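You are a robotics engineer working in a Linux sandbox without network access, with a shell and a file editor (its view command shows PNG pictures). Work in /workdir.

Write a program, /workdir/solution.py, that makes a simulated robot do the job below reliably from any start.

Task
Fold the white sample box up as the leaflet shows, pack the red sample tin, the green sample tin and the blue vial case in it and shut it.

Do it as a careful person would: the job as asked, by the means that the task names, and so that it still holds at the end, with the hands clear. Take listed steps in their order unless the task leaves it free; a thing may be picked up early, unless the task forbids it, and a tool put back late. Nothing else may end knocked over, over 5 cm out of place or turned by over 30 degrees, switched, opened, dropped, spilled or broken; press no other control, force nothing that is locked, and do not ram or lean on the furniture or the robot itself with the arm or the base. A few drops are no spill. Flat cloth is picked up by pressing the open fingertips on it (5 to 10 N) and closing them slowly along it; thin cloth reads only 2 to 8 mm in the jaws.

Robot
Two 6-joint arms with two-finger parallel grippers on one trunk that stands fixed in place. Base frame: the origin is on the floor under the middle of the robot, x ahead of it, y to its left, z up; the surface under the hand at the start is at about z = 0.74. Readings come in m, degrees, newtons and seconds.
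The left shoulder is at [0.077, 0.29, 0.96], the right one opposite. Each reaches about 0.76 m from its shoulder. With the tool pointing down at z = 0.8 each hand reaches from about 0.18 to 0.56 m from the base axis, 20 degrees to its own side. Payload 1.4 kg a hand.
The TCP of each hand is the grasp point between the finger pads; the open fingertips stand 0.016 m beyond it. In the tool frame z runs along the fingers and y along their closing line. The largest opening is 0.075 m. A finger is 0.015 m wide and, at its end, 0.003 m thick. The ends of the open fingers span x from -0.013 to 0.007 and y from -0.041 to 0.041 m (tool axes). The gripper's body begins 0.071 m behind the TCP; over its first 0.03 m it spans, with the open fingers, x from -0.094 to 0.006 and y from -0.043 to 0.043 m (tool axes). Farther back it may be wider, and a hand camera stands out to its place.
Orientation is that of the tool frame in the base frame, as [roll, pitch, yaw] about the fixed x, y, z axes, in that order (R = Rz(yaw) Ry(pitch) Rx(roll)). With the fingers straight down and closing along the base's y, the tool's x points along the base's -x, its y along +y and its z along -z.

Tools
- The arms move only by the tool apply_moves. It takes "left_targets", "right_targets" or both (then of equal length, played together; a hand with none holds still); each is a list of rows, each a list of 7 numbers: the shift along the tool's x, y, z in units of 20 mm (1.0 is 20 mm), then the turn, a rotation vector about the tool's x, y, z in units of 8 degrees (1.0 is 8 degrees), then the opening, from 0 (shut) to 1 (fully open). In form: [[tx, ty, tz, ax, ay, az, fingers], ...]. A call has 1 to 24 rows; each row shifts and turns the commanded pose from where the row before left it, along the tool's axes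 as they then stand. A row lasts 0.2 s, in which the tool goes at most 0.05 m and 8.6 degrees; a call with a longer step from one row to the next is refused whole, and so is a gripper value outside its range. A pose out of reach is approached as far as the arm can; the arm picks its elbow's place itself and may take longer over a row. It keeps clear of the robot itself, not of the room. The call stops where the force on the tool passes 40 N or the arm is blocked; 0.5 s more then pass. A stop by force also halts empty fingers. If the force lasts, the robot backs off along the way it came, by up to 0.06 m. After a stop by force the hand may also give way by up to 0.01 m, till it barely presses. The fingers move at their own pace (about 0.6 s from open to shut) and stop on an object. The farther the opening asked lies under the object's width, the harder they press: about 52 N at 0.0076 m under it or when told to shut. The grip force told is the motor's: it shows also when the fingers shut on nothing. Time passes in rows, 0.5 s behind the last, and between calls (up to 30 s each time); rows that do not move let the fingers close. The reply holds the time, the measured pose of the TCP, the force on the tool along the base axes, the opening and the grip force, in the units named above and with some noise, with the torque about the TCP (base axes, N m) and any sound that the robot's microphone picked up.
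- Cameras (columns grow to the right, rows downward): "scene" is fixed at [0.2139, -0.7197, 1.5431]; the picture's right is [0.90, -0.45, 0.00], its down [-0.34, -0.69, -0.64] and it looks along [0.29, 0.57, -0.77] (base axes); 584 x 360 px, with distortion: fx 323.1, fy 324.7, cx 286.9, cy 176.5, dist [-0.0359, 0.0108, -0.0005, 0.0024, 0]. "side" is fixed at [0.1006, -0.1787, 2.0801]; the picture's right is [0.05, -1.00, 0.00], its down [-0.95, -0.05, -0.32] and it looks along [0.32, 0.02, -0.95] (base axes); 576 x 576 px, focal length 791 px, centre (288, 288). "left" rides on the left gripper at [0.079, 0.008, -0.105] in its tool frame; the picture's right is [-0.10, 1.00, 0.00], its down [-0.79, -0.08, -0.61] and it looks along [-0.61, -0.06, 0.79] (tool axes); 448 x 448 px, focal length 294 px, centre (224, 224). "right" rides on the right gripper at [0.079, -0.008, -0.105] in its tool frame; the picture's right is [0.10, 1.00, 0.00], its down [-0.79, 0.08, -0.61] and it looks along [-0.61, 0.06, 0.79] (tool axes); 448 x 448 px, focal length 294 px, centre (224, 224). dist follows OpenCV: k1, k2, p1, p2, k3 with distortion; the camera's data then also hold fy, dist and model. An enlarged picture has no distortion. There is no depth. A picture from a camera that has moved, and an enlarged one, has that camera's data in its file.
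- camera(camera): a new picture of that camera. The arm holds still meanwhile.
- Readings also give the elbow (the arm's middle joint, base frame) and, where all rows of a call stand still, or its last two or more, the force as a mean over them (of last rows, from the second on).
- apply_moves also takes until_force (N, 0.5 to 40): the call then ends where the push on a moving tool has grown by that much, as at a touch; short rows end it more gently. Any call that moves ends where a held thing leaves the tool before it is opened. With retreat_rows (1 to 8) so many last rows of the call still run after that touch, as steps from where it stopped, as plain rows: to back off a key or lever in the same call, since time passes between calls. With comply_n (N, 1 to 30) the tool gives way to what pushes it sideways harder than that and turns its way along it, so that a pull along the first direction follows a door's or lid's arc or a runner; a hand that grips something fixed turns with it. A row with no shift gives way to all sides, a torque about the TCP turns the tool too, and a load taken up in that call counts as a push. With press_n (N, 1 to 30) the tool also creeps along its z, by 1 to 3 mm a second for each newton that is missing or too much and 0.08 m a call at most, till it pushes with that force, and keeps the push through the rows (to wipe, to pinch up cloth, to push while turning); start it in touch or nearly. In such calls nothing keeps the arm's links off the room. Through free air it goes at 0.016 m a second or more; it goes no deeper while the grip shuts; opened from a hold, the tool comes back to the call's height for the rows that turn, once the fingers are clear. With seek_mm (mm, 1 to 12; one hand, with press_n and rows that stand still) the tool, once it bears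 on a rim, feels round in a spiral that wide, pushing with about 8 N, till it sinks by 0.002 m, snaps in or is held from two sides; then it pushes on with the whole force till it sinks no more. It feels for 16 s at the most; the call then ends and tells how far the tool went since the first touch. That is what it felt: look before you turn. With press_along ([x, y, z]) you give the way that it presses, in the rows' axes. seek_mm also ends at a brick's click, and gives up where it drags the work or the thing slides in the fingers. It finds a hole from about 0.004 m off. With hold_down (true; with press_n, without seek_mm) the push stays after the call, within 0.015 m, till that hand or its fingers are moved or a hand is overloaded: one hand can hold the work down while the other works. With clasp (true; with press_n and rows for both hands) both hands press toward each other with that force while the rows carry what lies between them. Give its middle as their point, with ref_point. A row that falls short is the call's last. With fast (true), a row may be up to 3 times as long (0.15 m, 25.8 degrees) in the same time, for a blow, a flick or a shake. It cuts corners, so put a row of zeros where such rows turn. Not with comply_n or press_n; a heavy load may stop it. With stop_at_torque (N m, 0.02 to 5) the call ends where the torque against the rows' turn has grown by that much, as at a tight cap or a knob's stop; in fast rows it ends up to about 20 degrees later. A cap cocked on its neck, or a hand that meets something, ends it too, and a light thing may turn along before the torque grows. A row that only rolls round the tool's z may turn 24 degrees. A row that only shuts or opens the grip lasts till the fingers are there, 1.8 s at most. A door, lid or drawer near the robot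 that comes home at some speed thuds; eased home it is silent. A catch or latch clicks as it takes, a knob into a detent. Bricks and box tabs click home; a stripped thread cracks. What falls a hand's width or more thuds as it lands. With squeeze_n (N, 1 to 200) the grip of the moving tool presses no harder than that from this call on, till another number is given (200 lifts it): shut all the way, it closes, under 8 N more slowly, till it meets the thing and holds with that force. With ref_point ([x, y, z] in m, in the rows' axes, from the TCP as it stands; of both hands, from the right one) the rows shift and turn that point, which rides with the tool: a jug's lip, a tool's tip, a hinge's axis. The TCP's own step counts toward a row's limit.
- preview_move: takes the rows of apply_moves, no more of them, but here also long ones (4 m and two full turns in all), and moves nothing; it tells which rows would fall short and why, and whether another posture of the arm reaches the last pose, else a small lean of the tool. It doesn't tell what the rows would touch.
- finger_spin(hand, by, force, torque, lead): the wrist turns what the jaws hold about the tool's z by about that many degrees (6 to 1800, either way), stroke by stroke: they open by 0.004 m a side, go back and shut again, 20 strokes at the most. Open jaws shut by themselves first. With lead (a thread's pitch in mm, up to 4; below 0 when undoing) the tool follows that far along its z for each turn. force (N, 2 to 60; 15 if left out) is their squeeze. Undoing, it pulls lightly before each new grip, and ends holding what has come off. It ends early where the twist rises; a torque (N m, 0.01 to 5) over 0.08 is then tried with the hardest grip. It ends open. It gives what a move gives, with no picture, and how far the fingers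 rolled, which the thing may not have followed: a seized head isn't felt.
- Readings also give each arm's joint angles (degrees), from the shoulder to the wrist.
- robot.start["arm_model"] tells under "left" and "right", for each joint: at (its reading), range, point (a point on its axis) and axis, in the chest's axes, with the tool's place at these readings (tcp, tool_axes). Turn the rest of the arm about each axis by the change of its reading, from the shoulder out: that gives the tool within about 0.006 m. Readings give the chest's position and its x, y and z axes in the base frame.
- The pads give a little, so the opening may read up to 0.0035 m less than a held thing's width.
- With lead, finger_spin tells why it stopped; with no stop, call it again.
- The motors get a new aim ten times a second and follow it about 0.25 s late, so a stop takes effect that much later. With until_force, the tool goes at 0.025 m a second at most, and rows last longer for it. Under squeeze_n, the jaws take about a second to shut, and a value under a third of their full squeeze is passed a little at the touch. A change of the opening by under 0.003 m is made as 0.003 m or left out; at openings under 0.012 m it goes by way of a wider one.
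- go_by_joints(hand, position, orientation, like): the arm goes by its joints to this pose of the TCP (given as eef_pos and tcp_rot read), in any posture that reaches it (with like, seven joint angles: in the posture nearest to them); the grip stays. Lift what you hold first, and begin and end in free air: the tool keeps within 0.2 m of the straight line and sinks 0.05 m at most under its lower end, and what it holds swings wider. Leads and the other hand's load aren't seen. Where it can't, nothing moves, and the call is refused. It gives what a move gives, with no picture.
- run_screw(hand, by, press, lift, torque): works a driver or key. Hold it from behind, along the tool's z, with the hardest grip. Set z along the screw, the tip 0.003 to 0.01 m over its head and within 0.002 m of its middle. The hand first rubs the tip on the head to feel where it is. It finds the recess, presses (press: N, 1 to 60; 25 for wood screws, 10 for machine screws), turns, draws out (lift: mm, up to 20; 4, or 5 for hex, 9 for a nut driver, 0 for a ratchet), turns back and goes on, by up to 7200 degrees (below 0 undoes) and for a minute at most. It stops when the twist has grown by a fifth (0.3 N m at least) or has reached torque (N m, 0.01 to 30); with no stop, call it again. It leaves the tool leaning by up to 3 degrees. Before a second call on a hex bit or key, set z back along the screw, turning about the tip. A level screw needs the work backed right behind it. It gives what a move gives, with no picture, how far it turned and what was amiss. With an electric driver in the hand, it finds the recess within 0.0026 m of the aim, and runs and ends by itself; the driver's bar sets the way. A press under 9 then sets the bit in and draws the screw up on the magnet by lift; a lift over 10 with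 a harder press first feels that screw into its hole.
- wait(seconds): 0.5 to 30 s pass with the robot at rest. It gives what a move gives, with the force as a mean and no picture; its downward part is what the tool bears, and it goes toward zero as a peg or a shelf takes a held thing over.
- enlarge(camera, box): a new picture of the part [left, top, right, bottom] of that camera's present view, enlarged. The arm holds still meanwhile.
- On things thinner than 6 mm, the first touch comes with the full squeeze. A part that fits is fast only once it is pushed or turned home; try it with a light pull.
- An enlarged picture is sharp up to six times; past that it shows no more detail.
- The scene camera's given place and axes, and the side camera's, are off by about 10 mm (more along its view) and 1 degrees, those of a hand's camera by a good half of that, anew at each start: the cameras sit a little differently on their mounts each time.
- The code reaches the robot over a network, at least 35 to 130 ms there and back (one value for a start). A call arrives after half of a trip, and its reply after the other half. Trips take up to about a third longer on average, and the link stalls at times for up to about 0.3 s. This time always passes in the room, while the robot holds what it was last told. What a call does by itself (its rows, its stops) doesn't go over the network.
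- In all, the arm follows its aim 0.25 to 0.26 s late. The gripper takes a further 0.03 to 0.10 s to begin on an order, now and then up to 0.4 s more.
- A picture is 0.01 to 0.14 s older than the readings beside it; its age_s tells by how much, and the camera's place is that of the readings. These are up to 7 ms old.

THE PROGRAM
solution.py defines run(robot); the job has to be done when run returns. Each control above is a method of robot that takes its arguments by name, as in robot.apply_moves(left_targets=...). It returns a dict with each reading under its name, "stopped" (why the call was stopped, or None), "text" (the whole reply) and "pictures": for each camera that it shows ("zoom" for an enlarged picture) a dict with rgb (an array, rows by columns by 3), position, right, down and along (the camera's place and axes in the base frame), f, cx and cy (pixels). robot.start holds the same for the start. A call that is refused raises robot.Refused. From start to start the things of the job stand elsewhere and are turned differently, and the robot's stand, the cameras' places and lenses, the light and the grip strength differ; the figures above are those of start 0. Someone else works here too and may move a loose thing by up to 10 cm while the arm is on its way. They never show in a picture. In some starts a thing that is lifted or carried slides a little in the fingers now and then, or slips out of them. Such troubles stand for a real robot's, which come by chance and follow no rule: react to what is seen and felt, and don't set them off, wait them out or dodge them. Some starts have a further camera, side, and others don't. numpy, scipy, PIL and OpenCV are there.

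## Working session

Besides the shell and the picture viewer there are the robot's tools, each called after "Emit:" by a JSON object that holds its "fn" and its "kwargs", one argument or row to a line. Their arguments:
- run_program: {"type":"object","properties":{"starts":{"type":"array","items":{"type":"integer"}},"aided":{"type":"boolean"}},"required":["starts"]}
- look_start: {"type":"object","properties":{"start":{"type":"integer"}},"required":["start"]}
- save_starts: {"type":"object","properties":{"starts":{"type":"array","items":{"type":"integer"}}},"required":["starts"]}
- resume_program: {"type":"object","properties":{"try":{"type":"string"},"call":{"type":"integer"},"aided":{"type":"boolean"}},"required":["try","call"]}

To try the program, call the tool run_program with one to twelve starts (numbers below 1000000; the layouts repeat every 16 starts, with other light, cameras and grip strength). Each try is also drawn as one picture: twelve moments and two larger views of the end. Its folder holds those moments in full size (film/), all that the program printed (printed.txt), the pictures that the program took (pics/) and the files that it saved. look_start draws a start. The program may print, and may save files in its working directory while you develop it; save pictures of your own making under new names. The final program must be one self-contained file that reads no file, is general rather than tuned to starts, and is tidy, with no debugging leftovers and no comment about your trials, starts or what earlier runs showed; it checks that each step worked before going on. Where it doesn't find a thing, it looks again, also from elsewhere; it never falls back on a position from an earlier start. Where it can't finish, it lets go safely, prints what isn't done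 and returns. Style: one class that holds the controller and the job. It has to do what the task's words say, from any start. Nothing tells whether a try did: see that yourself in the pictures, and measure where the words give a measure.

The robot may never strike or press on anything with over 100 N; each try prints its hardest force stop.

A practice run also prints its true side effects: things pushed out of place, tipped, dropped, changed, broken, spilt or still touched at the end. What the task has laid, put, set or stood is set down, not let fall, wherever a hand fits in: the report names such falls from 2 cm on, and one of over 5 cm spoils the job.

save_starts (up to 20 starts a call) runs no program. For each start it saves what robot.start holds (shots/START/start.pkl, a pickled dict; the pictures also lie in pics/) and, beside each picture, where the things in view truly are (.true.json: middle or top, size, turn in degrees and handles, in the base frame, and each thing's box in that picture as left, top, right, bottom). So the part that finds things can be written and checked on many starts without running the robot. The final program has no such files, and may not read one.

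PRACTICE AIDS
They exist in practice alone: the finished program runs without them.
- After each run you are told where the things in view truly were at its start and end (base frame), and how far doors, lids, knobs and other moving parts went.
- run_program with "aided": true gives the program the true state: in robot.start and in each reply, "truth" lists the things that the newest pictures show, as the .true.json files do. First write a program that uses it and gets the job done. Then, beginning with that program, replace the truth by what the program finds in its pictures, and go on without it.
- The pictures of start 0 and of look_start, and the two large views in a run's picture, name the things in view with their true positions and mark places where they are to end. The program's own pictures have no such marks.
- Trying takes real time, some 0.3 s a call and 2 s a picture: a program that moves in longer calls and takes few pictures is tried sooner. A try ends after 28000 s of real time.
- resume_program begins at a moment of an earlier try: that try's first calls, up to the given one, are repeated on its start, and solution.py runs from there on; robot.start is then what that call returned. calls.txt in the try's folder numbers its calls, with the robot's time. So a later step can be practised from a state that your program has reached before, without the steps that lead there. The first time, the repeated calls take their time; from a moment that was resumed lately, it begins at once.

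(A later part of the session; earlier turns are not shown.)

```bash
cd /workdir; cat src/c_ctl.py src/x_dbg.py
```

```text
# ---------------------------------------------------------------- the controller and the job

# Each arm's error in the joints, true less read, as five terms a joint: zero offset, flex, drag by friction,
# play, and a rest that fades with the posture. The estimate holds the box's x, y, z and yaw before them.
ERROR_MEAN = np.r_[np.zeros(12), np.full(6, -.12), np.zeros(12)]
ERROR_SPREAD = np.r_[1.5, 2.5, 3, 3, 2.5, 2, .01, .08, .2, .8, .7, .1, np.full(6, .07),
                     .01, .01, .01, .3, .5, .7, .2, .15, .2, .3, .35, .3]
SEARCH = [vec(x, y) for x in range(-100, 101, 25) for y in range(-100, 101, 25) if np.hypot(x, y) < 115]
MOST_STRAIN = 85.   # a command much farther from the hand than this counts as a blocked arm

PARKED = {LEFT: vec(310, 300, 900), RIGHT: vec(330, -330, 900)}
BEHIND_LID = vec(0, -280, 100)
OVERVIEW = vec(0, 110, 190), tool(0, 50, -90), 0    # from here the left camera sees the whole box with its lid
SHOULDER = vec(77, 290)     # the left one, from above
# From where the left camera seeks the items (base frame), and the row in which they wait while the box is folded.
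VANTAGES = [vec(300, 130, 960), vec(385, 30, 930), vec(400, 240, 950), vec(250, 260, 950), vec(320, -60, 915)]
WAITING_ROW = 250
FREE_DEPTH = 592    # the leaflet stands beyond this x
# The room that the flat blank and the fingers at its edges take up.
ROOM = np.array(mirrored([(90, -345), (180, -260), (180, 0), (150, 20), (150, 150), (100, 205)]), np.float32)
# Where the left hand holds the card down, how it is turned, and its force.
ON_BASE, ON_LID = ((0, 60), tool(0, 30, -70), 17), ((0, -150), tool(0, 32, -75), 23)
# How each lifted panel is swept: at which spot of its crease, with what turn and opening of the tool, how far the
# pushing fingertip stays from the card, the lean that the tool adds, the fold to reach, the force added for the ears,
# the fold to keep, and how the card is held meanwhile.
SWEEPS = {name: Record(**dict(zip(('spot', 'turn', 'opening', 'offset', 'lean', 'peak', 'extra', 'least', 'holder'), way)))
          for name, *way in (('near side', (-86.5, -40), tool(85, 8, 0), 70, 1, 0, 154, 9, 85, ON_BASE),
                             ('far side', (86.5, -45), tool(0, 18, 50), 0, 8, 20, 160, 9, 85, ON_BASE),
                             ('near wing', (-82.3, -215), tool(85, 17, 60), 70, 1, 0, 161, 0, 92, ON_LID),
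                             ('far wing', (82.3, -205), tool(0, 18, 50), 0, 8, 20, 160, 0, 92, ON_LID),
                             ('flap', (0, -283.2), tool(0, 10, 90), 0, 3, 0, 116, 0, 58, ON_LID))}
# The panels of the double front wall, and where along it and with what turn the left hand rolls it.
WALL, ROLL_X, ROLL_TURN = ('front', 'top', 'inner'), -58, tool(0, 26, 180)


class Unfinished(Exception):
    """The job can't go on."""


class Mishap(Exception):
    """A step went wrong; it may be tried again."""


class BoxJob:
    def __init__(self, robot):
        self.robot, self.state, self.cameras = robot, robot.start, list(robot.start['pictures'])
        self.mean = np.r_[0, 0, TABLE, 0, ERROR_MEAN, ERROR_MEAN]
        self.cov = np.diag(np.r_[15, 15, 3, 2, ERROR_SPREAD, ERROR_SPREAD] ** 2)
        self.folds = {name: 0. for name in NAMES[1:]}
        self.arms, self.items, self.edge, self.berth, self.held = {}, {}, None, None, None
        self.round, self.stopped, self.lost, self.taken_from = 0, False, False, None
        for k, hand in enumerate((LEFT, RIGHT)):
            chain = make_chain(robot.start['arm_model'][hand], vec(*robot.start['chest position']))
            self.arms[hand] = Record(chain=chain, terms=slice(4 + 30 * k, 34 + 30 * k), drag=np.zeros(6),
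                                     seen_at=chain.at, mount=None, tips=[None, None], eye=None, opening=FULL_OPENING, holds=None)
            self.find_mount(hand, make_view(robot.start['pictures'][hand]))
            self.resync(hand)

    # ------------------------------------------------------------ readings

    def call(self, control, **arguments):
        reply = getattr(self.robot, control)(**arguments)
        if 'left_eef_pos' in reply:
            self.state = reply
        return reply

    def read_pose(self, hand):
        return (vec(*self.state[hand + '_eef_pos']) * 1000,
                Rotation.from_euler('xyz', self.state[hand + '_tcp_rot'], degrees=True).as_matrix())

    def width(self, hand):
        return self.state[hand + '_width'] * 1000

    def grip(self, hand):
        return self.state[hand + '_grip_force']

    def read_joints(self, hand):
        return inverse(self.arms[hand].chain, *self.read_pose(hand), vec(*self.state[hand + '_joint angles'])[JOINTS], 5)[0]

    def error_terms(self, arm, q):
        """The matrix that takes an arm's part of the estimate to its joints' errors at the angles q."""
        torques = gravity_torques(arm.chain, q)
        terms = np.ones(6), torques - USUAL_TORQUES, arm.drag, np.tanh(torques / .05), np.full(6, self.likeness(arm, q))
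        return np.hstack([np.diag(term) for term in terms])

    @staticmethod
    def likeness(arm, q):
        return np.exp(-norm((q - arm.seen_at) * (1, 1, 1, 1, 1, .4)) / 60)

    def box_frame(self, mean=None):
        mean = self.mean if mean is None else mean
        return mean[:3], rz(mean[3])

    def to_box(self, place, turn):
        origin, axes = self.box_frame()
        return (place - origin) @ axes, axes.T @ turn

    def to_base(self, place, turn):
        origin, axes = self.box_frame()
        return origin + axes @ place, axes @ turn

    def true_pose(self, hand, q=None):
        """Where the fingers' end is taken to be, in the base frame."""
        arm = self.arms[hand]
        q = self.read_joints(hand) if q is None else q
        tcp, turn = forward(arm.chain, q + self.error_terms(arm, q) @ self.mean[arm.terms])[:2]
        return tcp + turn @ TIP, turn

    def tip(self, hand):
        """Where the fingers' end is taken to be, in the box's frame."""
        return self.to_box(*self.true_pose(hand))

    def lag(self, hand):
        """From where the fingers' end is to where it was sent."""
        return self.aim(hand)[0] - self.tip(hand)[0]

    # ------------------------------------------------------------ motion

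    def resync(self, hand):
        """Takes the measured pose as the commanded one, as the robot does after a stop."""
        arm = self.arms[hand]
        arm.command, arm.q = self.read_pose(hand), self.read_joints(hand)
        arm.drag, arm.strain, arm.trim, arm.load = np.zeros(6), np.zeros(6), np.zeros(6), push()

    def take_over(self, hand):
        """Sets the robot's commanded pose to a known one: that which the hand has now, in free air."""
        self.resync(hand)
        self.call('go_by_joints', hand=hand, position=self.state[hand + '_eef_pos'],
                  orientation=self.state[hand + '_tcp_rot'], like=self.state[hand + '_joint angles'])

    def aim(self, hand):
        """The pose that the hand was last sent to, in the box's frame, its opening and its load."""
        arm = self.arms[hand]
        return (*self.to_box(*self.true_pose(hand, arm.q)), arm.opening, arm.load)

    def command_for(self, arm, place, turn, load):
        """The pose to command so that the fingers' end truly comes to a pose in the box's frame and exerts a load."""
        place, turn = self.to_base(place, turn)
        error = self.error_terms(arm, arm.q) @ self.mean[arm.terms]
        q, miss = inverse(arm.chain, place - turn @ TIP, turn, arm.q + error, 16)
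        excess = q - np.clip(q, arm.chain.range[0] + error + 1, arm.chain.range[1] + error - 1)
        if miss > 3 or np.abs(excess).max() > 8:
            raise Mishap('a pose is out of reach')
        for _ in range(3 * excess.any()):   # at a joint's limit the tool's turn gives way, not its place
            tcp, turn, jacobian, _ = forward(arm.chain, q - excess)
            q[:3] += np.linalg.lstsq(jacobian[:3, :3], place - turn @ TIP - tcp, rcond=.05)[0]
        q = q - excess
        force, torque = load.reshape(2, 3) @ self.box_frame()[1].T
        jacobian = forward(arm.chain, q)[2]
        strain = (np.degrees(jacobian[:3]).T @ force / 1000
                  + jacobian[3:].T @ (torque + np.cross(turn @ TIP, force) / 1000)) / STIFFNESS
        strain *= MOST_STRAIN / max(norm(jacobian[:3] @ strain), MOST_STRAIN)
        q = q - self.error_terms(arm, q - error) @ self.mean[arm.terms]
        change = q - arm.q + .1 * (strain - arm.strain)
        arm.load, arm.strain = load, strain
        arm.drag, arm.q = np.clip(arm.drag + np.sign(change) * np.maximum(np.abs(change) - .02, 0) / .08, -1, 1), q
        friction = DEAD_BAND + LOADED_BAND * (np.abs(gravity_torques(arm.chain, q)) - USUAL_TORQUES)
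        return forward(arm.chain, np.clip(q + strain + friction * arm.drag + arm.trim, *arm.chain.range))[:2]

    def posture(self, hand, place, turn):
        """The true joint angles for a pose in the box's frame, and by how many millimetres they miss it."""
        chain, (place, turn) = self.arms[hand].chain, self.to_base(place, turn)
        return inverse(chain, place - turn @ TIP, turn, chain.at, 30)

    def leeway(self, hand, *stations):
        """By how many degrees the joints stay within their ranges at the worst of these stations."""
        arm, least = self.arms[hand], np.inf
        for station in stations:
            q, miss = self.posture(hand, *station[:2])
            q = q - self.error_terms(arm, q) @ self.mean[arm.terms]
            least = min(least, (q - arm.chain.range[0]).min(), (arm.chain.range[1] - q).min(), q[2] / 2 - 14, 40 - 40 * miss)
        return least

    def move(self, paths, step=25, swing=6, rest=0, mend=None, **options):
        """Takes each hand through its stations (place, turn, opening, load; None keeps one); both pass theirs together.

        With mend, that share of the joints' present lag is added to the commands; without it, such additions fade.
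        Returns the replies' text, which tells what was heard.
        """
        before = {hand: Record(**vars(arm)) for hand, arm in self.arms.items()}
        paths = {hand: self.complete(hand, path, max(map(len, paths.values()))) for hand, path in paths.items()}
        for hand in paths if mend else ():
            arm = self.arms[hand]
            arm.trim = .75 * arm.trim + mend * np.clip(arm.q - self.read_joints(hand), -5, 5)
        try:
            rows, ends = self.plan(paths, step, swing, rest, 1 if mend else .6)
        except Mishap:
            for hand, arm in before.items():
                vars(self.arms[hand]).update(vars(arm))
            raise
        heard = ''
        for first in range(0, ends[-1], 24):
            reply = self.call('apply_moves', **{hand + '_targets': rows[hand][first:first + 24] for hand in rows}, **options)
            heard += reply['text']
            trouble = reply['stopped'] or next((f'{key}: {reply[key]}' for key in reply if 'out of reach' in key), None)
            if trouble:
                pressing = {hand: [self.aim(hand)] for hand, arm in self.arms.items() if hand not in rows and arm.load.any()}
                for hand in self.arms if reply['stopped'] else rows:
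                    self.resync(hand)
                self.stopped, left = True, re.search(r'row (\d+).*left the tool', trouble)
                if not left or self.held:
                    raise Mishap(f'a move was cut short ({trouble})')
                # The robot also stops where a panel of the box passes out from between the fingers.
                if pressing:
                    self.move(pressing, rest=1)
                done = np.searchsorted(ends[:-1], first + int(left[1]))
                return heard + self.move({hand: path[done + 1:] for hand, path in paths.items()}, step, swing, rest, mend, **options)
        return heard

    def complete(self, hand, path, count):
        """The hand's present aim, then that many stations with nothing left out."""
        stations = [self.aim(hand)]
        for station in [*path, *[()] * (count - len(path))]:
            station = (*(station if isinstance(station, tuple) else (station,)), None, None, None, None)
            stations.append(tuple(old if new is None else new for old, new in zip(stations[-1], station)))
        return stations

    def plan(self, paths, step, swing, rest, fading):
        """Each hand's rows for complete paths, and after how many of them each station is reached."""
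        rows, ends = {hand: [] for hand in paths}, []
        for k in range(1, max(map(len, paths.values()))):
            legs = {hand: (path[k - 1], path[k], rotvec(path[k - 1][1].T @ path[k][1])) for hand, path in paths.items()}
            openings = {hand: path[k][2] for hand, path in paths.items()}
            count = max(int(max(.1, norm(goal[0] - start[0]) / step, norm(turn) / swing, norm(goal[3][:3] - start[3][:3]) / 5) - .02) + 1
                        for start, goal, turn in legs.values())
            for part in np.arange(1, count + 1) / count:
                for hand in paths:
                    self.arms[hand].trim = self.arms[hand].trim * fading
                self.add_rows(rows, openings, {hand: self.command_for(
                    self.arms[hand], start[0] + (goal[0] - start[0]) * part, start[1] @ rot(turn * part),
                    start[3] + (goal[3] - start[3]) * part) for hand, (start, goal, turn) in legs.items()})
            ends.append(max(map(len, rows.values())))
        for _ in range(rest):
            self.add_rows(rows, openings, {hand: self.arms[hand].command for hand in paths})
        return rows, [*ends[:-1], ends[-1] + rest]

    def add_rows(self, rows, openings, poses):
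        """Appends to each hand's rows as many as the longest way to these commanded poses needs."""
        ways = {hand: (place - self.arms[hand].command[0], rotvec(self.arms[hand].command[1].T @ turn))
                for hand, (place, turn) in poses.items()}
        count = max(int(max(norm(shift) / 49, norm(turn) / 8.5)) + 1 for shift, turn in ways.values())
        for hand, (shift, turn) in ways.items():
            arm = self.arms[hand]
            for k in range(count):
                axes = arm.command[1] @ rot(turn * k / count)
                rows[hand].append([*(shift @ axes / count / 20).tolist(), *(turn / count / 8).tolist(),
                                   float(np.clip(openings[hand] / FULL_OPENING, 0, 1))])
            arm.command, arm.opening = poses[hand], openings[hand]

    def clench(self, hand, opening, squeeze=200):
        """Moves the fingers alone and waits till they are there."""
        self.arms[hand].opening = opening
        self.call('apply_moves', **{hand + '_targets': [[0.] * 6 + [opening / FULL_OPENING]]}, squeeze_n=squeeze)

    def travel(self, hand, place, turn, opening, height=85, rest=1):
        """Takes a hand to a pose by way of a height at which it passes over the box."""
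        start, before = self.aim(hand)[:2]
        start, above = vec(*start[:2], max(start[2], height)), vec(*place[:2], max(place[2] + 15, height))
        path = [(start, None, None, push()), (above, turn, opening), place + 15 * UP, place + 6 * UP, place]
        if norm(rotvec(before.T @ turn)) > 100:     # a wide turn has to go the way that the joints can
            q = (self.posture(hand, start, before)[0] + self.posture(hand, above, turn)[0]) / 2
            tcp, halfway = self.to_box(*forward(self.arms[hand].chain, q)[:2])
            middle = tcp + halfway @ TIP
            path.insert(1, (vec(*middle[:2], max(middle[2], (start[2] + above[2]) / 2)), halfway))
        self.move({hand: path}, step=35, swing=8.3, rest=rest)

    # ------------------------------------------------------------ calibration

    def loosen_box(self, shift, turn):
        """Tells the estimate that the box may have moved by about so much."""
        self.cov[:4, :4] += np.diag(vec(shift, shift, 0, turn) ** 2)

    def find_mount(self, hand, view):
        """Notes where the hand's camera is said to sit and, once both open fingertips show, where it truly sits."""
        arm = self.arms[hand]
        if arm.mount is None:
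            tcp, turn = self.read_pose(hand)
            arm.mount = Record(eye=(view.eye - tcp) @ turn, turn=turn.T @ view.turn)
        if arm.eye is None and self.width(hand) > 70:
            arm.tips = [find_tip(view, arm.mount, self.width(hand), side) or known for side, known in zip((-1, 1), arm.tips)]
            arm.eye = find_eye(arm.tips, arm.mount) if all(arm.tips) else None

    def snap(self, hand):
        """A picture of a hand's camera, and the joint angles that the readings gave for it."""
        arm = self.arms[hand]
        view = make_view(self.call('camera', camera=hand)['pictures'][hand])
        self.find_mount(hand, view)
        if arm.eye is None:
            raise Mishap('the camera does not make out its fingertips')
        turn = view.turn @ arm.mount.turn.T
        return view, inverse(arm.chain, view.eye - turn @ arm.mount.eye, turn, self.read_joints(hand), 5)[0]

    def camera_pose(self, hand, q):
        """The axes and the eye of a hand's camera in the base frame."""
        arm = self.arms[hand]
        place, turn = self.true_pose(hand, q)
        return turn @ arm.mount.turn, place + turn @ (arm.eye - TIP)

    def look(self, hand, loose=None, guesses=({},), wide=False):
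        """Fits the box to a hand's picture, and so mends the estimate and the loose folds (name: spread).

        The fit sets out from each of the guesses, which are folds that differ from those believed.
        With wide, the box is also sought all round where that fit explains the picture badly.
        """
        arm, loose = self.arms[hand], loose or {}
        view, q = self.snap(hand)
        view.dark &= own_shape(view, arm.eye, arm.mount.turn, self.width(hand))     # shadows are as dark as the fingers
        rest, kept = np.arange(arm.terms.stop - 6, arm.terms.stop), self.likeness(arm, q) * .9
        self.mean[rest] *= kept
        self.cov[rest] *= kept
        self.cov[:, rest] *= kept
        self.cov[rest, rest] += (1 - kept ** 2) * ERROR_SPREAD[-6:] ** 2
        arm.seen_at = q
        fit = self.fit_box(arm, view, q, self.cov, loose, guesses)
        if wide and len(fit.fitting) < max(25, 1.5 * len(fit.missing)):
            cov = self.cov + np.diag(np.r_[60, 60, 0, 10, np.zeros(60)] ** 2)
            moved = self.fit_box(arm, view, q, cov, loose, guesses[:1], SEARCH)
            fit = moved if moved.score > max(fit.score, 20) + 30 else fit
        fit.view, fit.good = view, len(fit.fitting) > max(25, .6 * len(fit.missing))
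        self.lost = not fit.good
        if fit.good:
            self.folds, self.mean, self.cov = fit.folds, fit.mean, fit.new_cov
        return fit

    def fit_box(self, arm, view, q, cov, loose, guesses, shifts=None):
        """The best fit from these guesses and shifts of the box, with the estimate that follows from it."""
        terms = self.error_terms(arm, q)
        tcp, turn, jacobian, _ = forward(arm.chain, q + terms @ self.mean[arm.terms])
        # How the tool's pose about its TCP, as seen from the box, changes with the estimate.
        effect = np.zeros((6, len(self.mean)))
        effect[:, arm.terms], effect[:3, :3] = jacobian @ terms, -np.eye(3)
        effect[:, 3] = -np.r_[np.radians(np.cross(UP, tcp - self.mean[:3])), UP]
        spread = effect @ cov @ effect.T + np.diag(vec(.3, .3, .3, .1, .1, .1) ** 2)
        root = np.linalg.cholesky(spread)

        def model(folds, x):
            change = root @ x[:6]
            axes = rot(change[3:]) @ turn
            eye, camera = self.to_box(tcp + change[:3] + axes @ arm.eye, axes @ arm.mount.turn)
            return {**folds, **{name: folds[name] + loose[name] * v for name, v in zip(loose, x[6:])}}, camera, eye

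        if shifts is None:
            doubt = (2.5 * np.sqrt(np.trace(spread[:3, :3])) + 5 * np.sqrt(np.trace(spread[3:, 3:]))
                     + 2 * max(loose.values(), default=0))
            reaches = [reach for reach in (70, 50, 30, 20, 14, 8) if reach < doubt + 10]
            starts = [(reaches[k:], np.zeros(6)) for k in range(min(3, len(reaches)))]
        else:
            starts = [((40, 28, 18, 10), np.linalg.solve(root, effect[:, :2] @ shift)) for shift in shifts]
        fit, best = None, -np.inf
        for guess in guesses:
            for reaches, x in starts:
                trial = fit_edges(view, partial(model, {**self.folds, **guess}), (*reaches, 5, 3, 3), np.r_[x, np.zeros(len(loose))])
                merit = trial.score - 3 * (guess is not guesses[0]) - .5 * sum(support(trial, name)[1] for name in guess)
                if merit > best:
                    fit, best = trial, merit
        gain = cov @ effect.T @ np.linalg.inv(root).T
        fit.mean, fit.new_cov = self.mean + gain @ fit.x[:6], cov - gain @ (np.eye(6) - fit.cov[:6, :6]) @ gain.T
        return fit

    def approach(self, hand, place, turn, opening, loose=None, guesses=({},), height=85):
        """Takes a hand to a place above the box and looks, till it is there by what it sees."""
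        for _ in range(3):
            self.travel(hand, place, turn, opening, height)
            fit = self.look(hand, loose, guesses, wide=not self.arms[OTHER[hand]].load.any())
            if not fit.good:
                raise Mishap('the box is not where it was')
            if norm(self.tip(hand)[0] - place) < 18:
                return fit
            height = place[2]
        raise Mishap('the hand does not get to its place')

    def guesses(self, name, others):
        """Guesses for a fold: as believed, or one of these other angles."""
        return [{name: self.folds[name]}, *({name: fold} for fold in others if abs(fold - self.folds[name]) >= 8)]

    def gauge(self, hand, name, others=(), **loose):
        """Measures a fold, which is as believed or near one of the other angles."""
        if not self.look(hand, {name: 5, **loose}, self.guesses(name, others)).good:
            raise Mishap('the box is not where it was')
        return self.folds[name]


np.set_printoptions(precision=1, suppress=True, linewidth=200)
TRUE_NAMES = {'right side': 'near side', 'left side': 'far side', 'right back ear': 'near back ear', 'left back ear': 'far back ear',
  'right front ear': 'near front ear', 'left front ear': 'far front ear', 'front wall': 'front', 'wall top': 'top', 'inner wall': 'inner',
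  'back wall': 'back', 'lid': 'lid', 'right lid wing': 'near wing', 'left lid wing': 'far wing', 'lid flap': 'flap'}
def log(*a):
    with open('dbg.txt', 'a') as f: print(*a, file=f)
def short(n): return ''.join(w[0] for w in n.split()) if ' ' in n else n
class Dbg(BoxJob):
    n = 0; truth = None
    def call(s, control, **k):
        r = BoxJob.call(s, control, **k); s.n += 1; s.truth = r.get('truth', s.truth)
        if 'left_eef_pos' in r:
            for l in r['text'].split('\n'):
                if l.strip() and not l.startswith(('time_s', 'left_', 'right_', 'chest', 'left joints', 'right joints', 'stops so far')): log('   MSG', s.n, l[:200])
            if control == 'apply_moves':
                with open('joints.txt', 'a') as f:
                    for h, a in s.arms.items():
                        if h+'_targets' in k: print(s.n, int(h == RIGHT), *np.round(np.r_[a.q, s.read_joints(h)-a.q, a.drag, a.strain, a.trim], 3), file=f)
        return r
    def mark(s, tag):
        import pickle
        d = {k: v for k, v in s.__dict__.items() if k not in ('robot', 'state', 'v0')}
        d['pics0'] = {c: {k: (np.zeros(np.shape(v), np.uint8) if k == 'rgb' else v) for k, v in p.items()} for c, p in getattr(s, 'pics0', None).items()}
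        d['state0'] = {k: v for k, v in s.state.items() if k != 'pictures'}
        pickle.dump(d, open(f'mark_{tag}.pkl', 'wb')); log(f'MARK {tag} call {s.n} t={s.state["time_s"]:.0f}')
    @classmethod
    def make(c, robot):
        if 'SAVED' not in globals():
            s = c(robot); s.pics0 = robot.start['pictures']; return s
        import pickle, base64, zlib
        s = c.__new__(c); s.__dict__.update(pickle.loads(zlib.decompress(base64.b64decode(SAVED)))); s.robot = robot; s.state = robot.start
        for a in s.arms.values(): a.trim = getattr(a, 'trim', np.zeros(6))
        s.round = 0; s.stopped = s.lost = False
        if not hasattr(s, 'berth'): s.berth = s.mean[:2].copy()
        if 'left_eef_pos' not in s.state: s.call('wait', seconds=.5)
        return s
    def tfolds(s):
        return {TRUE_NAMES.get(t['name'][17:], t['name'][17:]): t['now'] for t in s.truth or [] if 'now' in t and t['name'].startswith('white sample box')}
    def tbox(s):
        for t in s.truth or []:
            if t['name'] == 'white sample box': return vec(t['centre'][0]*1000, t['centre'][1]*1000, t['centre'][2]*1000-1.5, (t['yaw'] % 360)-180, t['tilt'])
    def from_truth(s):
        s.truth = s.truth or s.robot.start['truth']; b = s.tbox(); s.mean[[0, 1, 3]] = b[[0, 1, 3]]; s.folds.update(s.tfolds())
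        s.cov[:4, :] = 0; s.cov[:, :4] = 0; s.cov[:4, :4] = np.diag(vec(1, 1, .5, .5)**2)
    def ang(s):
        b = s.tbox(); o = ' '.join(f'{short(k)}={v:.0f}' for k, v in sorted(s.tfolds().items()) if abs(v) > .7 and (abs(v-89.6) > 1.5 or k in ('lid', 'back', 'flap')))
        return o + ('' if b is None else f' | d {b[:4]-s.mean[:4]} t{b[4]:.0f}'.replace('  ', ' '))
    def say(s, h, tag=''):
        p, R = s.tip(h); a = s.aim(h)
        log(s.n, tag, h[0], p, 'e', p-a[0], 'r', rotvec(R@a[1].T), 'F', vec(*s.state[h+'_wrist_force'])@s.box_frame()[1], 'w', round(s.state[h+'_width']*1000, 1), 'g', round(s.state[h+'_grip_force']), s.ang())
    def look(s, h, loose=None, guesses=({},), wide=False):
        import pickle
        pickle.dump((h, loose, guesses, {k: v for k, v in s.__dict__.items() if k in ('mean', 'cov', 'folds', 'arms')}, {k: v for k, v in s.state.items() if k != 'pictures'}), open(f'look{s.n+1:03d}.pkl', 'wb'))
        p0, R0 = s.tip(h); f = BoxJob.look(s, h, loose, guesses, wide)
        if f is None: log(s.n, 'look', h, 'no eye'); return f
        p, R = s.tip(h)
        log(s.n, 'look', h[0], 'ok' if f.good else 'BAD', len(f.fitting), '-', len(f.missing), 'dp', p-p0, 'dr', rotvec(R@R0.T), ' '.join(f'{short(k)}={s.folds[k]:.0f}{support(f, k)}' for k in loose or {}))
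        im = cv2.resize(np.ascontiguousarray(f.view.rgb[..., ::-1]), None, fx=2, fy=2, interpolation=cv2.INTER_CUBIC)
        for pts, col, r in ((f.found.expected, (0, 0, 255), 6), (f.found.pixels, (0, 255, 0), 4)):
            for u in pts: cv2.circle(im, tuple(int(round(a)) for a in ((u+.5)*2-.5)*4), r, col, -1, cv2.LINE_AA, 2)
        cv2.imwrite(f'fit{s.n:03d}.jpg', im)
        return f
    def zoom(s, cam, p=(0, 0, 20), size=330):
        v = make_view(s.pics0[cam]) if not hasattr(s, 'v0') or cam not in s.v0 else s.v0[cam]
        s.v0 = {**getattr(s, 'v0', {}), cam: v}
        c = (s.to_base(vec(*p), np.eye(3))[0]-v.eye)@v.turn; uv = project(v, c); r = size/2*v.focal[0]/c[2]; uv = np.clip(uv, r, v.size-r)
        return s.call('enlarge', camera=cam, box=[int(uv[0]-r), int(uv[1]-r), int(uv[0]+r), int(uv[1]+r)])
    def titem(s, n):
        for t in s.truth or []:
            if t['name'] == n: return vec(t['centre'][0]*1000, t['centre'][1]*1000, t['centre'][2]*1000-750.5, t['yaw'], t['tilt'])
    def trace(s, h, tag):
        if h is None:
            log('==', s.n, f't={s.state["time_s"]:.0f}', tag, s.ang())
            if tag.startswith('MISHAP'): print(' ', s.n, s.last, tag[:150])
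            elif tag == getattr(s, 'last', None): print(' ', s.n, 'again:', tag)
            else: s.last = tag
        elif isinstance(tag, dict):
            log(s.n, 'items', *(f'{n[0]} {f.place} y{f.yaw%180:.0f} m{f.misfit:.1f} T{s.titem(n)};' for n, f in tag.items() if f))
        else: s.say(h, tag)
    def go(s, until=None):
        try:
            if not hasattr(s, 'todo'):
                for h in s.arms: s.take_over(h)
                g = s.steps()
                for _ in range(2):
                    what, step, *a = next(g); s.attempt(what, step, *a)
                s.todo = [(k+2, what, step.__name__, a) for k, (what, step, *a) in enumerate(g)]
                log('edge', s.edge, 'route', s.plan_route())
            while s.todo and s.todo[0][0] != until:
                k, what, step, a = s.todo[0]; s.mark(k); s.last = None
                s.attempt(what, getattr(s, step), *a); s.todo.pop(0)
            s.mark(until or 'end')
            print('DONE', f't={s.state["time_s"]:.0f}', s.ang())
        except (Unfinished, s.robot.Refused) as trouble:
            print('FAILED', s.n, getattr(s, 'todo', [[0]])[0][0], trouble, s.ang())
        if until is None:
            with suppress(Mishap, s.robot.Refused): s.recover(); s.park(RIGHT)
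```

```bash
cd /workdir; cat src/d_fold.py
```

```text
    # ------------------------------------------------------------ holding and moving the blank

    def hold(self, hand, spot, turn, force=17):
        """Has a hand's shut fingers press the card down at spot, unless they do so already."""
        if self.arms[hand].holds != spot:
            self.park(OTHER[hand])
            self.lift_off(hand)
            self.approach(hand, vec(*spot, 65), turn, 0)
            self.move({hand: [vec(*spot, 25), *landing(vec(*spot, CARD + 1), push(z=-force))]}, step=15)
            self.arms[hand].holds = spot

    def lift_off(self, hand):
        """Takes a hand's load off and raises it above the box's walls."""
        place = self.aim(hand)[0]
        self.arms[hand].holds = None
        if place[2] < 65:
            self.move({hand: [(None, None, None, push()), vec(*place[:2], 72)]}, step=35, rest=1)

    def park(self, hand):
        """Takes a hand out of the other's way."""
        place, turn = self.to_box(PARKED[hand], DOWN)
        self.lift_off(hand)
        if norm(self.aim(hand)[0] - place) > 25:
            self.move({hand: [(self.aim(hand)[0] + 30 * UP, None, None, push()), (place, turn, FULL_OPENING)]}, step=40, swing=8.3)

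    def slide(self, goal):
        """Slides the box toward goal (x, y in the base frame) under the right hand's open fingertips, which slip a little."""
        self.berth, traction = goal, .7
        for stroke in range(5):
            if norm(goal - self.mean[:2]) < 11:
                return True
            self.park(LEFT)
            turn, shift = tool(-self.mean[3]), vec(*(goal - self.mean[:2]), 0) @ self.box_frame()[1]
            for spot in (vec(0, -20, CARD), vec(-30, -30, CARD), vec(-50, -35, CARD), vec(0, -180, CARD)):
                if self.leeway(RIGHT, (spot, turn), (spot + shift / traction, turn)) > 4:
                    break
            if stroke == 0:
                self.approach(RIGHT, spot + 65 * UP, turn, FULL_OPENING)
            start, shift = self.mean[:2].copy(), vec(*(goal - self.mean[:2]), 0) @ self.box_frame()[1]
            along = shift / norm(shift)
            self.move({RIGHT: [spot + 65 * UP, spot + 25 * UP, *landing(spot, push(z=-14))]}, step=18)
            landed = self.tip(RIGHT)[0]
            self.move({RIGHT: [(None, None, None, push(*(6 * along[:2]), -14)), spot + shift / traction + 4 * along]}, step=14, rest=1)
            moved = self.tip(RIGHT)[0] - landed
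            self.trace(RIGHT, 'slid')
            self.move({RIGHT: [(landed * UP + (landed + moved) * (1 - UP), None, None, push(z=-8))]})
            self.lift_off(RIGHT)
            self.mean[:2] += traction * (self.box_frame()[1] @ moved)[:2]
            self.loosen_box(4 + .15 * norm(shift), 2 + .03 * norm(shift))
            if not self.look(RIGHT, wide=True).good:
                break
            traction = np.clip(norm(self.mean[:2] - start) / max(norm(moved), 1), .55, 1)
        return norm(goal - self.mean[:2]) < 11

    def moor(self, berth):
        """Slides the box to a berth unless it lies near enough to that to be worked on."""
        self.berth, away = berth, self.mean[:2] - berth
        return (-13 < away[0] < 13 and abs(away[1]) < 28) or self.slide(berth)

    def carry(self, side, goal):
        """Takes the box by a raised side wall and slides it to goal (x, y, yaw in the base frame)."""
        self.berth, start = goal[:2], self.mean[[0, 1, 3]]
        if norm(goal[:2] - start[:2]) < 10 and abs(goal[2] - start[2]) < 4:
            return True
        self.park(LEFT)
        out, place, turn = rz(CREASES[side][1])[:, 0], vec(*CREASES[side][0], 22), tool(90) @ ry(-12)
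        self.approach(RIGHT, place + 6 * out + 50 * UP, turn, 60, {side: 4})
        self.move({RIGHT: [place + 6 * out, (place + 2 * out, None, 25), (place, None, 0)]}, step=12, rest=4, squeeze_n=45)
        self.trace(RIGHT, 'gripped')
        if self.width(RIGHT) > .8:
            start = self.mean[[0, 1, 3]]
            poses = np.linspace(start, goal, int(max(norm(goal[:2] - start[:2]) / 15, abs(goal[2] - start[2]) / 3)) + 2)[1:]
            self.loosen_box(5, 2)
            self.move({RIGHT: [self.to_box(vec(x, y, self.mean[2]) + rz(yaw) @ (place + 2 * UP), rz(yaw) @ turn)
                               for x, y, yaw in poses]}, rest=2)
            self.mean[[0, 1, 3]] = goal
        self.move({RIGHT: [(place + 3 * out, None, 20), (place + 8 * out, None, 50), (), place + 8 * out + 60 * UP]},
                  rest=1, squeeze_n=200)
        self.gauge(RIGHT, side, (70,))
        return norm(goal[:2] - self.mean[:2]) < 16 and abs(goal[2] - self.mean[3]) < 6

    # ------------------------------------------------------------ folding

    def pinch(self, name):
        """Lifts a flat panel's edge well off the table with one hand.

        One pad is closed against the panel's edge while the other fingertip, pressed on the card, slides
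        just over the crease. The hand then rolls about the crease and takes the panel along.
        """
        if self.folds[name] > 13:
            return True
        hand = LEFT if name == 'inner' else RIGHT
        spot, outward, length, slant = CREASES[name]
        out, hinge, span = rz(outward)[:, 0], vec(*spot, CARD), length - 5
        tilts = slant + vec(0, 1, -1.3)

        def station(inset, lean, width, opening=None, force=21, share=1., inward=0):
            along = out * cos(lean) + UP * sin(lean)
            return (hinge - inset * out + along * width / 2, tool((outward + 90) % 180, lean, outward) @ ry(-skew),
                    opening or width, push(*(-force * UP - inward * along), at=-along * width / 2 * share))

        # A lean along the crease can spare the wrist, but it weakens the bite.
        for roll, skew in [(54, 0), (50, 0), *sorted(product(range(34, 48, 2), (0, 8, 16, 24)), key=lambda way: way[1] - 1.1 * way[0])]:
            if self.leeway(hand, station(10, -3, length + 15), station(-3, roll, span)) > 2.5:
                break
        for k, tilt in enumerate(np.roll(tilts, -(self.round // 2))):
            self.moor(self.berth)
            self.park(OTHER[hand])
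            down = station(10, tilt, length + 15, force=15, share=.2)
            self.approach(hand, down[0] + 55 * UP, down[1], FULL_OPENING, {name: 3},
                          self.guesses(name, (20, 40) if self.round else ()), 55 if k else 85)
            if self.folds[name] > 18:
                return True
            self.move({hand: [(down[0] + 25 * UP, *down[1:3]), *landing(down[0], down[3])]}, step=15)
            self.move({hand: [station(min(10, width - length + 2), tilt, width, force=15, share=.2)
                              for width in np.linspace(length + 15, span, 6)[1:]]}, rest=1)
            self.move({hand: [station(-3, tilt, span, span + 4, share=.7)]}, rest=1)
            self.move({hand: [station(-3, tilt, span, span - 8, share=.7, inward=4)]}, rest=4, squeeze_n=10 + 1.5 * k)
            self.trace(hand, f'bite {name} {roll} {skew} {tilt}')
            lean = 0
            if self.width(hand) > length - 7.5 and self.grip(hand) > 4:
                lean = roll
                self.move({hand: [station(-3, part, span, span - 8, inward=4) for part in np.linspace(tilt, roll, 25)[1:]]})
                self.call('wait', seconds=1.5)
                self.trace(hand, 'roll')
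            held = lean and self.grip(hand) > 3.5
            self.move({hand: [station(-3, lean, span + 6, span + 11, 12)]}, rest=1, squeeze_n=200)
            free = station(-3, lean, span + 6, span + 11, 0)
            self.move({hand: [free, free[0] + 16 * UP, (down[0] + 60 * UP, down[1], FULL_OPENING)]}, step=30, swing=8, rest=1)
            self.loosen_box(4, 1)
            self.folds[name] = set_angle(roll) - 2 if held else min(lean, 10)
            if self.gauge(hand, name, (0, 20, 40)) > (13 if held else 18):
                return True
        return False

    def sweep(self, name):
        """Pushes a lifted panel far over with a fingertip of the right hand, sets the crease and eases it back."""
        way, (outward, length) = SWEEPS[name], CREASES[name][1:3]
        if self.folds[name] >= way.least:
            return True
        if not self.pinch(name):
            return False
        self.moor(self.berth)
        self.hold(LEFT, *way.holder)
        out, hinge = rz(outward)[:, 0], vec(*way.spot, CARD / 2)

        def station(fold, share=1):
            along, normal = out * cos(fold) + UP * sin(fold), out * sin(fold) - UP * cos(fold)
            force = np.interp(fold, (60, 90, 163), (2.5, 4.5, 7.5)) + way.extra * np.clip((fold - 135) / 20, 0, 1.3)
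            force *= share * np.clip((fold - angle) / max(10, angle - 20), 0, 1)
            turn = rot(np.cross(UP, out) * np.interp(fold, (90, 135), (0, way.lean))) @ way.turn
            if fold < 90:
                depth = min(np.interp(fold, (65, 90), (15, 10)), max(length * sin(fold) * .47, 6))
                place, normal = hinge + length * along + CARD / 2 * normal - depth * UP + way.offset * out, out
            else:
                place = hinge + (length - 10) * along + (CARD / 2 + way.offset * sin(fold)) * normal
            finger = turn[:, 1] * way.opening / 2
            return place - finger, turn, way.opening, push(*(-force * normal), at=finger)

        angle = self.folds[name]
        self.approach(RIGHT, station(angle)[0] + 22 * out + 55 * UP, way.turn, way.opening, {name: 4},
                      self.guesses(name, range(0, 100, 20) if self.round else ()))
        angle = self.folds[name]
        if angle < 9:
            return False
        start, peak = station(angle)[0], way.peak + 4 * (angle > way.least - 12)
        self.move({RIGHT: [start + 22 * out + 20 * UP, start + 18 * out + 11 * UP, start + 15 * out + 7 * UP]}, step=12, rest=1)
        self.trace(RIGHT, 'high')
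        self.move({RIGHT: [start + 12 * out + 4 * UP, start + 8 * out + 2 * UP, start + 4 * out + UP]}, step=12, rest=1, mend=.6)
        self.trace(RIGHT, 'low')
        legs = np.r_[angle, np.linspace(angle + 10, peak, int((peak - angle) / 22) + 2)]
        for first, last in zip(legs, legs[1:]):
            self.move({RIGHT: [station(fold) for fold in np.linspace(first, last, 4)[1:]]}, step=8, mend=.6)
            self.trace(RIGHT, f'leg {last:.0f}')
            if norm(self.lag(RIGHT)) > 22:
                peak = max(first, angle)
                break
        else:
            self.move({RIGHT: [()]}, rest=19, mend=.6)
            self.trace(RIGHT, 'peak')
        back = max(set_angle(peak) - 20, 10)
        above = station(back)[0] + 8 * out + 50 * UP     # the panel doesn't show edge on, so open jaws then go inward
        self.move({RIGHT: [*(station(fold, 0) for fold in np.linspace(peak, back, 7)), above, above - way.opening * out]},
                  step=15, rest=1)
        self.loosen_box(3, 1.5)
        self.folds[name] = max(set_angle(peak) + 3, angle)
        ears = [ear for ear in NAMES if PANELS[ear][0] == name]
        self.folds.update({ear: min(self.folds[ear], -30) for ear in ears if self.folds[ear] < 20 and peak > 145})
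        return self.gauge(RIGHT, name, range(0, 101, 20), **dict.fromkeys(ears, 8)) >= way.least

    def fold_ear(self, which, end):
        """Takes an ear by its faces and turns it in about its crease, while the side wall stays upright."""
        side, ear = which + ' side', f'{which} {end} ear'
        across, along = 1 if which == 'far' else -1, 1 if end == 'front' else -1
        hand, peak, least = (LEFT, 154, 83) if end == 'front' else (RIGHT, 160, 88)
        if self.folds[ear] >= least:
            return True
        peak += 5 * (self.folds[ear] > least - 12)
        self.hold(OTHER[hand], *(((0, -150), tool(0, 20, 70), 20) if hand == LEFT else ON_BASE))

        def spot(fold, radius=38):
            return vec(across * (86.5 - radius * sin(fold)), along * (78.2 + radius * cos(fold)), 31)

        def station(fold, opening):
            return spot(fold), tool(across * along * (fold - 90)) @ ry(-14 * (across > 0) * fold / peak), opening

        def beside():
            """Where the open jaws come down round the ear."""
            if self.folds[ear] > first:
                return spot(self.folds[ear])
            inward = spot(first + 1) - spot(first - 1)
            return spot(self.folds[ear], 40) + 8 * inward / norm(inward)

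        first = next((fold for fold in (0, 8, 16) if self.leeway(hand, station(fold, 0)) > 4), 24)
        self.approach(hand, beside() + 50 * UP, station(max(first, self.folds[ear]), 0)[1], 54, {side: 3, ear: 8},
                      self.guesses(ear, range(-30, 100, 20) if self.round else ()))
        around, first = beside(), max(first, self.folds[ear])
        self.move({hand: [(around + 25 * UP, station(first, 0)[1]), around + 8 * UP, around]}, step=12, rest=1)
        self.move({hand: [((around + spot(first)) / 2, None, 30), station(first, 12)]}, step=8, rest=1)
        self.clench(hand, 0, 22)
        self.trace(hand, 'ear held')
        held = self.width(hand) > 1.8
        if held:
            self.move({hand: [station(fold, 0) for fold in np.linspace(first, peak, 18)[1:]]}, swing=8)
            self.call('wait', seconds=4)
            self.trace(hand, 'ear peak')
            held = self.width(hand) > 1.8
            self.move({hand: [station(fold, 0) for fold in np.linspace(peak, set_angle(peak) + 3, 8)[1:]]}, swing=8)
            self.folds[ear] = set_angle(peak)
        place = self.aim(hand)[0]   # the ear is looked at from beside it, since it doesn't show edge on
        self.move({hand: [(None, None, 25), (), place + 32 * UP, (place + (0, 45 * along, 55), None, 50)]}, rest=1, squeeze_n=200)
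        self.loosen_box(2, 1)
        return self.gauge(hand, ear, (72,) if held else range(-30, 100, 20), **{side: 2}) >= least

    def roll_front(self):
        """Raises the front wall, rolls its inner wall over the ears and presses the tabs home."""
        self.hold(RIGHT, (-40, -10), tool(0, 30, 80))
        if self.folds['front'] > 0:     # the wall has been rolled before, and has sprung back or stuck
            self.approach(LEFT, vec(ROLL_X, 165, 105), ROLL_TURN, 0, dict.fromkeys(WALL, 4), [dict(zip(WALL, folds)) for folds in (
                (51, 24, 72), (53, 6, 72), (53, 6, 50), (53, 6, 32), (28, 4, 24), (4, 2, 18), (88, 52, 122), (88, 15, 105))], 105)
        else:
            self.approach(LEFT, vec(ROLL_X, 198, 70), ROLL_TURN, 0, {'inner': 4})
        front, top, inner = (self.folds[name] for name in WALL)
        self.folds['front'] = max(front, 1)
        if top + inner < 55:
            self.tumble_wall(max(front, 0), inner)
        else:
            self.embrace_wall(front)
        return self.press_tabs()

    def tumble_wall(self, raised, lifted):
        """Pushes on the lifted inner wall, which raises the front wall first and then goes over and down."""
        def station(front, top, inner, depth, opening, force):
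            """One fingertip on the inner wall's outer face, the other that opening (or, below 0, that gap) before the wall."""
            frame, total = panel_frames({'front': front, 'top': top, 'inner': inner})['inner'], front + top + inner
            if total < 90:
                place, along = frame[0] @ vec(ROLL_X, 185, 0) + frame[1] + vec(0, 3.5, -depth), vec(0, -1, 0)
            else:
                place, along = frame[0] @ vec(ROLL_X, 183.9 - depth, 0) + frame[1], vec(0, -sin(total), cos(total))
                place = place + vec(0, np.interp(total, (150, 210), (3, 0)), 0)
            opening = opening if opening > 0 else 83.1 - opening - place[1]
            return place + (0, opening / 2, 0), ROLL_TURN, opening, push(*(force * along))

        parts, grip = np.linspace(raised / 97, 1, 17), np.clip(46.4 * sin(lifted) / 2, 6, 10)
        path = [station(97 * part, 13 * min(1, 3 * part), np.interp(part, parts[[0, -1]], (lifted, 58)),
                        np.interp(part, (.2, .5), (grip, 10)), np.interp(part, (.15, .75), (.1, 58)), 3) for part in parts]
        start = path[0][0]
        self.move({LEFT: [(start + (0, 20, 16), None, path[0][2]), start + (0, 16, 8), start + (0, 11, 3), start + (0, 5, 1)]},
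                  step=12, rest=1, squeeze_n=200)
        self.trace(LEFT, 'low')
        self.move({LEFT: path}, step=10)
        self.trace(LEFT, 'over')
        self.move({LEFT: [station(front, 13, inner, 9, -gap, force) for front, inner, gap, force in (
            (96, 70, 14, 4), (96, 80, 12, 4), (96, 90, 10, 5), (94, 100, 8, 6), (94, 110, 6, 7), (94, 120, 4, 7))]}, step=8, rest=1)
        self.trace(LEFT, 'down')

    def embrace_wall(self, raised):
        """One fingertip holds the front wall upright while the other brings the already bent inner wall down."""
        def station(front, tilt, opening, force, press=0):
            along, inward, span = rx(front)[:, 1], rx(front)[:, 2], vec(0, -cos(tilt), sin(tilt))
            return (vec(ROLL_X, 81.6, CARD / 2) + 28 * along - CARD / 2 * inward + opening / 2 * span, rx(-tilt) @ ROLL_TURN, opening,
                    push(*(force * inward), at=-opening / 2 * span) + push(z=-press, at=opening / 2 * span))

        start = station(raised, 42, FULL_OPENING, 0)
        self.move({LEFT: [(start[0] + rx(raised) @ (0, away, -gap), *start[1:3]) for away, gap in ((60, 12), (25, 12), (6, 8), (0, 3))]},
                  step=15, rest=1, squeeze_n=200)
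        self.trace(LEFT, 'low')
        self.move({LEFT: [station(front, 42, FULL_OPENING, 4) for front in np.linspace(raised, 92, 6)]}, step=10)
        self.move({LEFT: [station(92, 42, 60, 4), station(92, 36, 54, 4)]}, rest=1)
        self.trace(LEFT, 'over')
        self.move({LEFT: [station(92, tilt, opening, 3, press) for tilt, opening, press in (
            (30, 50, 1), (24, 47, 2), (18, 44, 3), (12, 41, 4), (6, 38, 5), (0, 34, 6))]}, step=8, rest=1)
        self.trace(LEFT, 'down')

    def press_tabs(self):
        """Squeezes the rolled wall, which stands between the left hand's fingers, and presses it down till its tabs click."""
        self.move({LEFT: [(vec(ROLL_X, 73, 24), ROLL_TURN, 22, push(z=-5))]}, rest=1)
        heard = self.move({LEFT: [(vec(ROLL_X, 78, 24), ROLL_TURN, 0, push(z=-3))]}, rest=4)
        self.trace(LEFT, 'squeezed')
        doubled = self.width(LEFT) < 14
        heard += self.move({LEFT: [(None, None, max(13, self.width(LEFT)))]}, rest=3)
        # The gripper's body now lies over the middle of the ridge and presses it down.
        for height, force in ((20, 6), (16, 12), (14, 18), (12, 24), (12, 24), (11, 26), (10, 27)) if doubled else ():
            heard += self.move({LEFT: [(vec(ROLL_X, 76, height), ROLL_TURN, 13, push(z=-force, at=(110, 0, 35)))]}, step=6, rest=2)
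            if force > 20:
                heard += self.move({LEFT: [(None, None, 0)]}, rest=4) + self.move({LEFT: [(None, None, 13)]}, rest=3)
            self.trace(LEFT, 'pressed')
            if heard.count('click') >= 2:
                break
        self.move({LEFT: [(None, None, self.width(LEFT) + 18, push())]}, rest=2)
        self.move({LEFT: [self.aim(LEFT)[0] + 60 * UP]})
        self.loosen_box(3, 1.5)
        if heard.count('click') < 2:
            return False
        self.folds.update(dict.fromkeys((*WALL, 'far side', 'near side', 'far front ear', 'near front ear'), 89.5))
        return True
```

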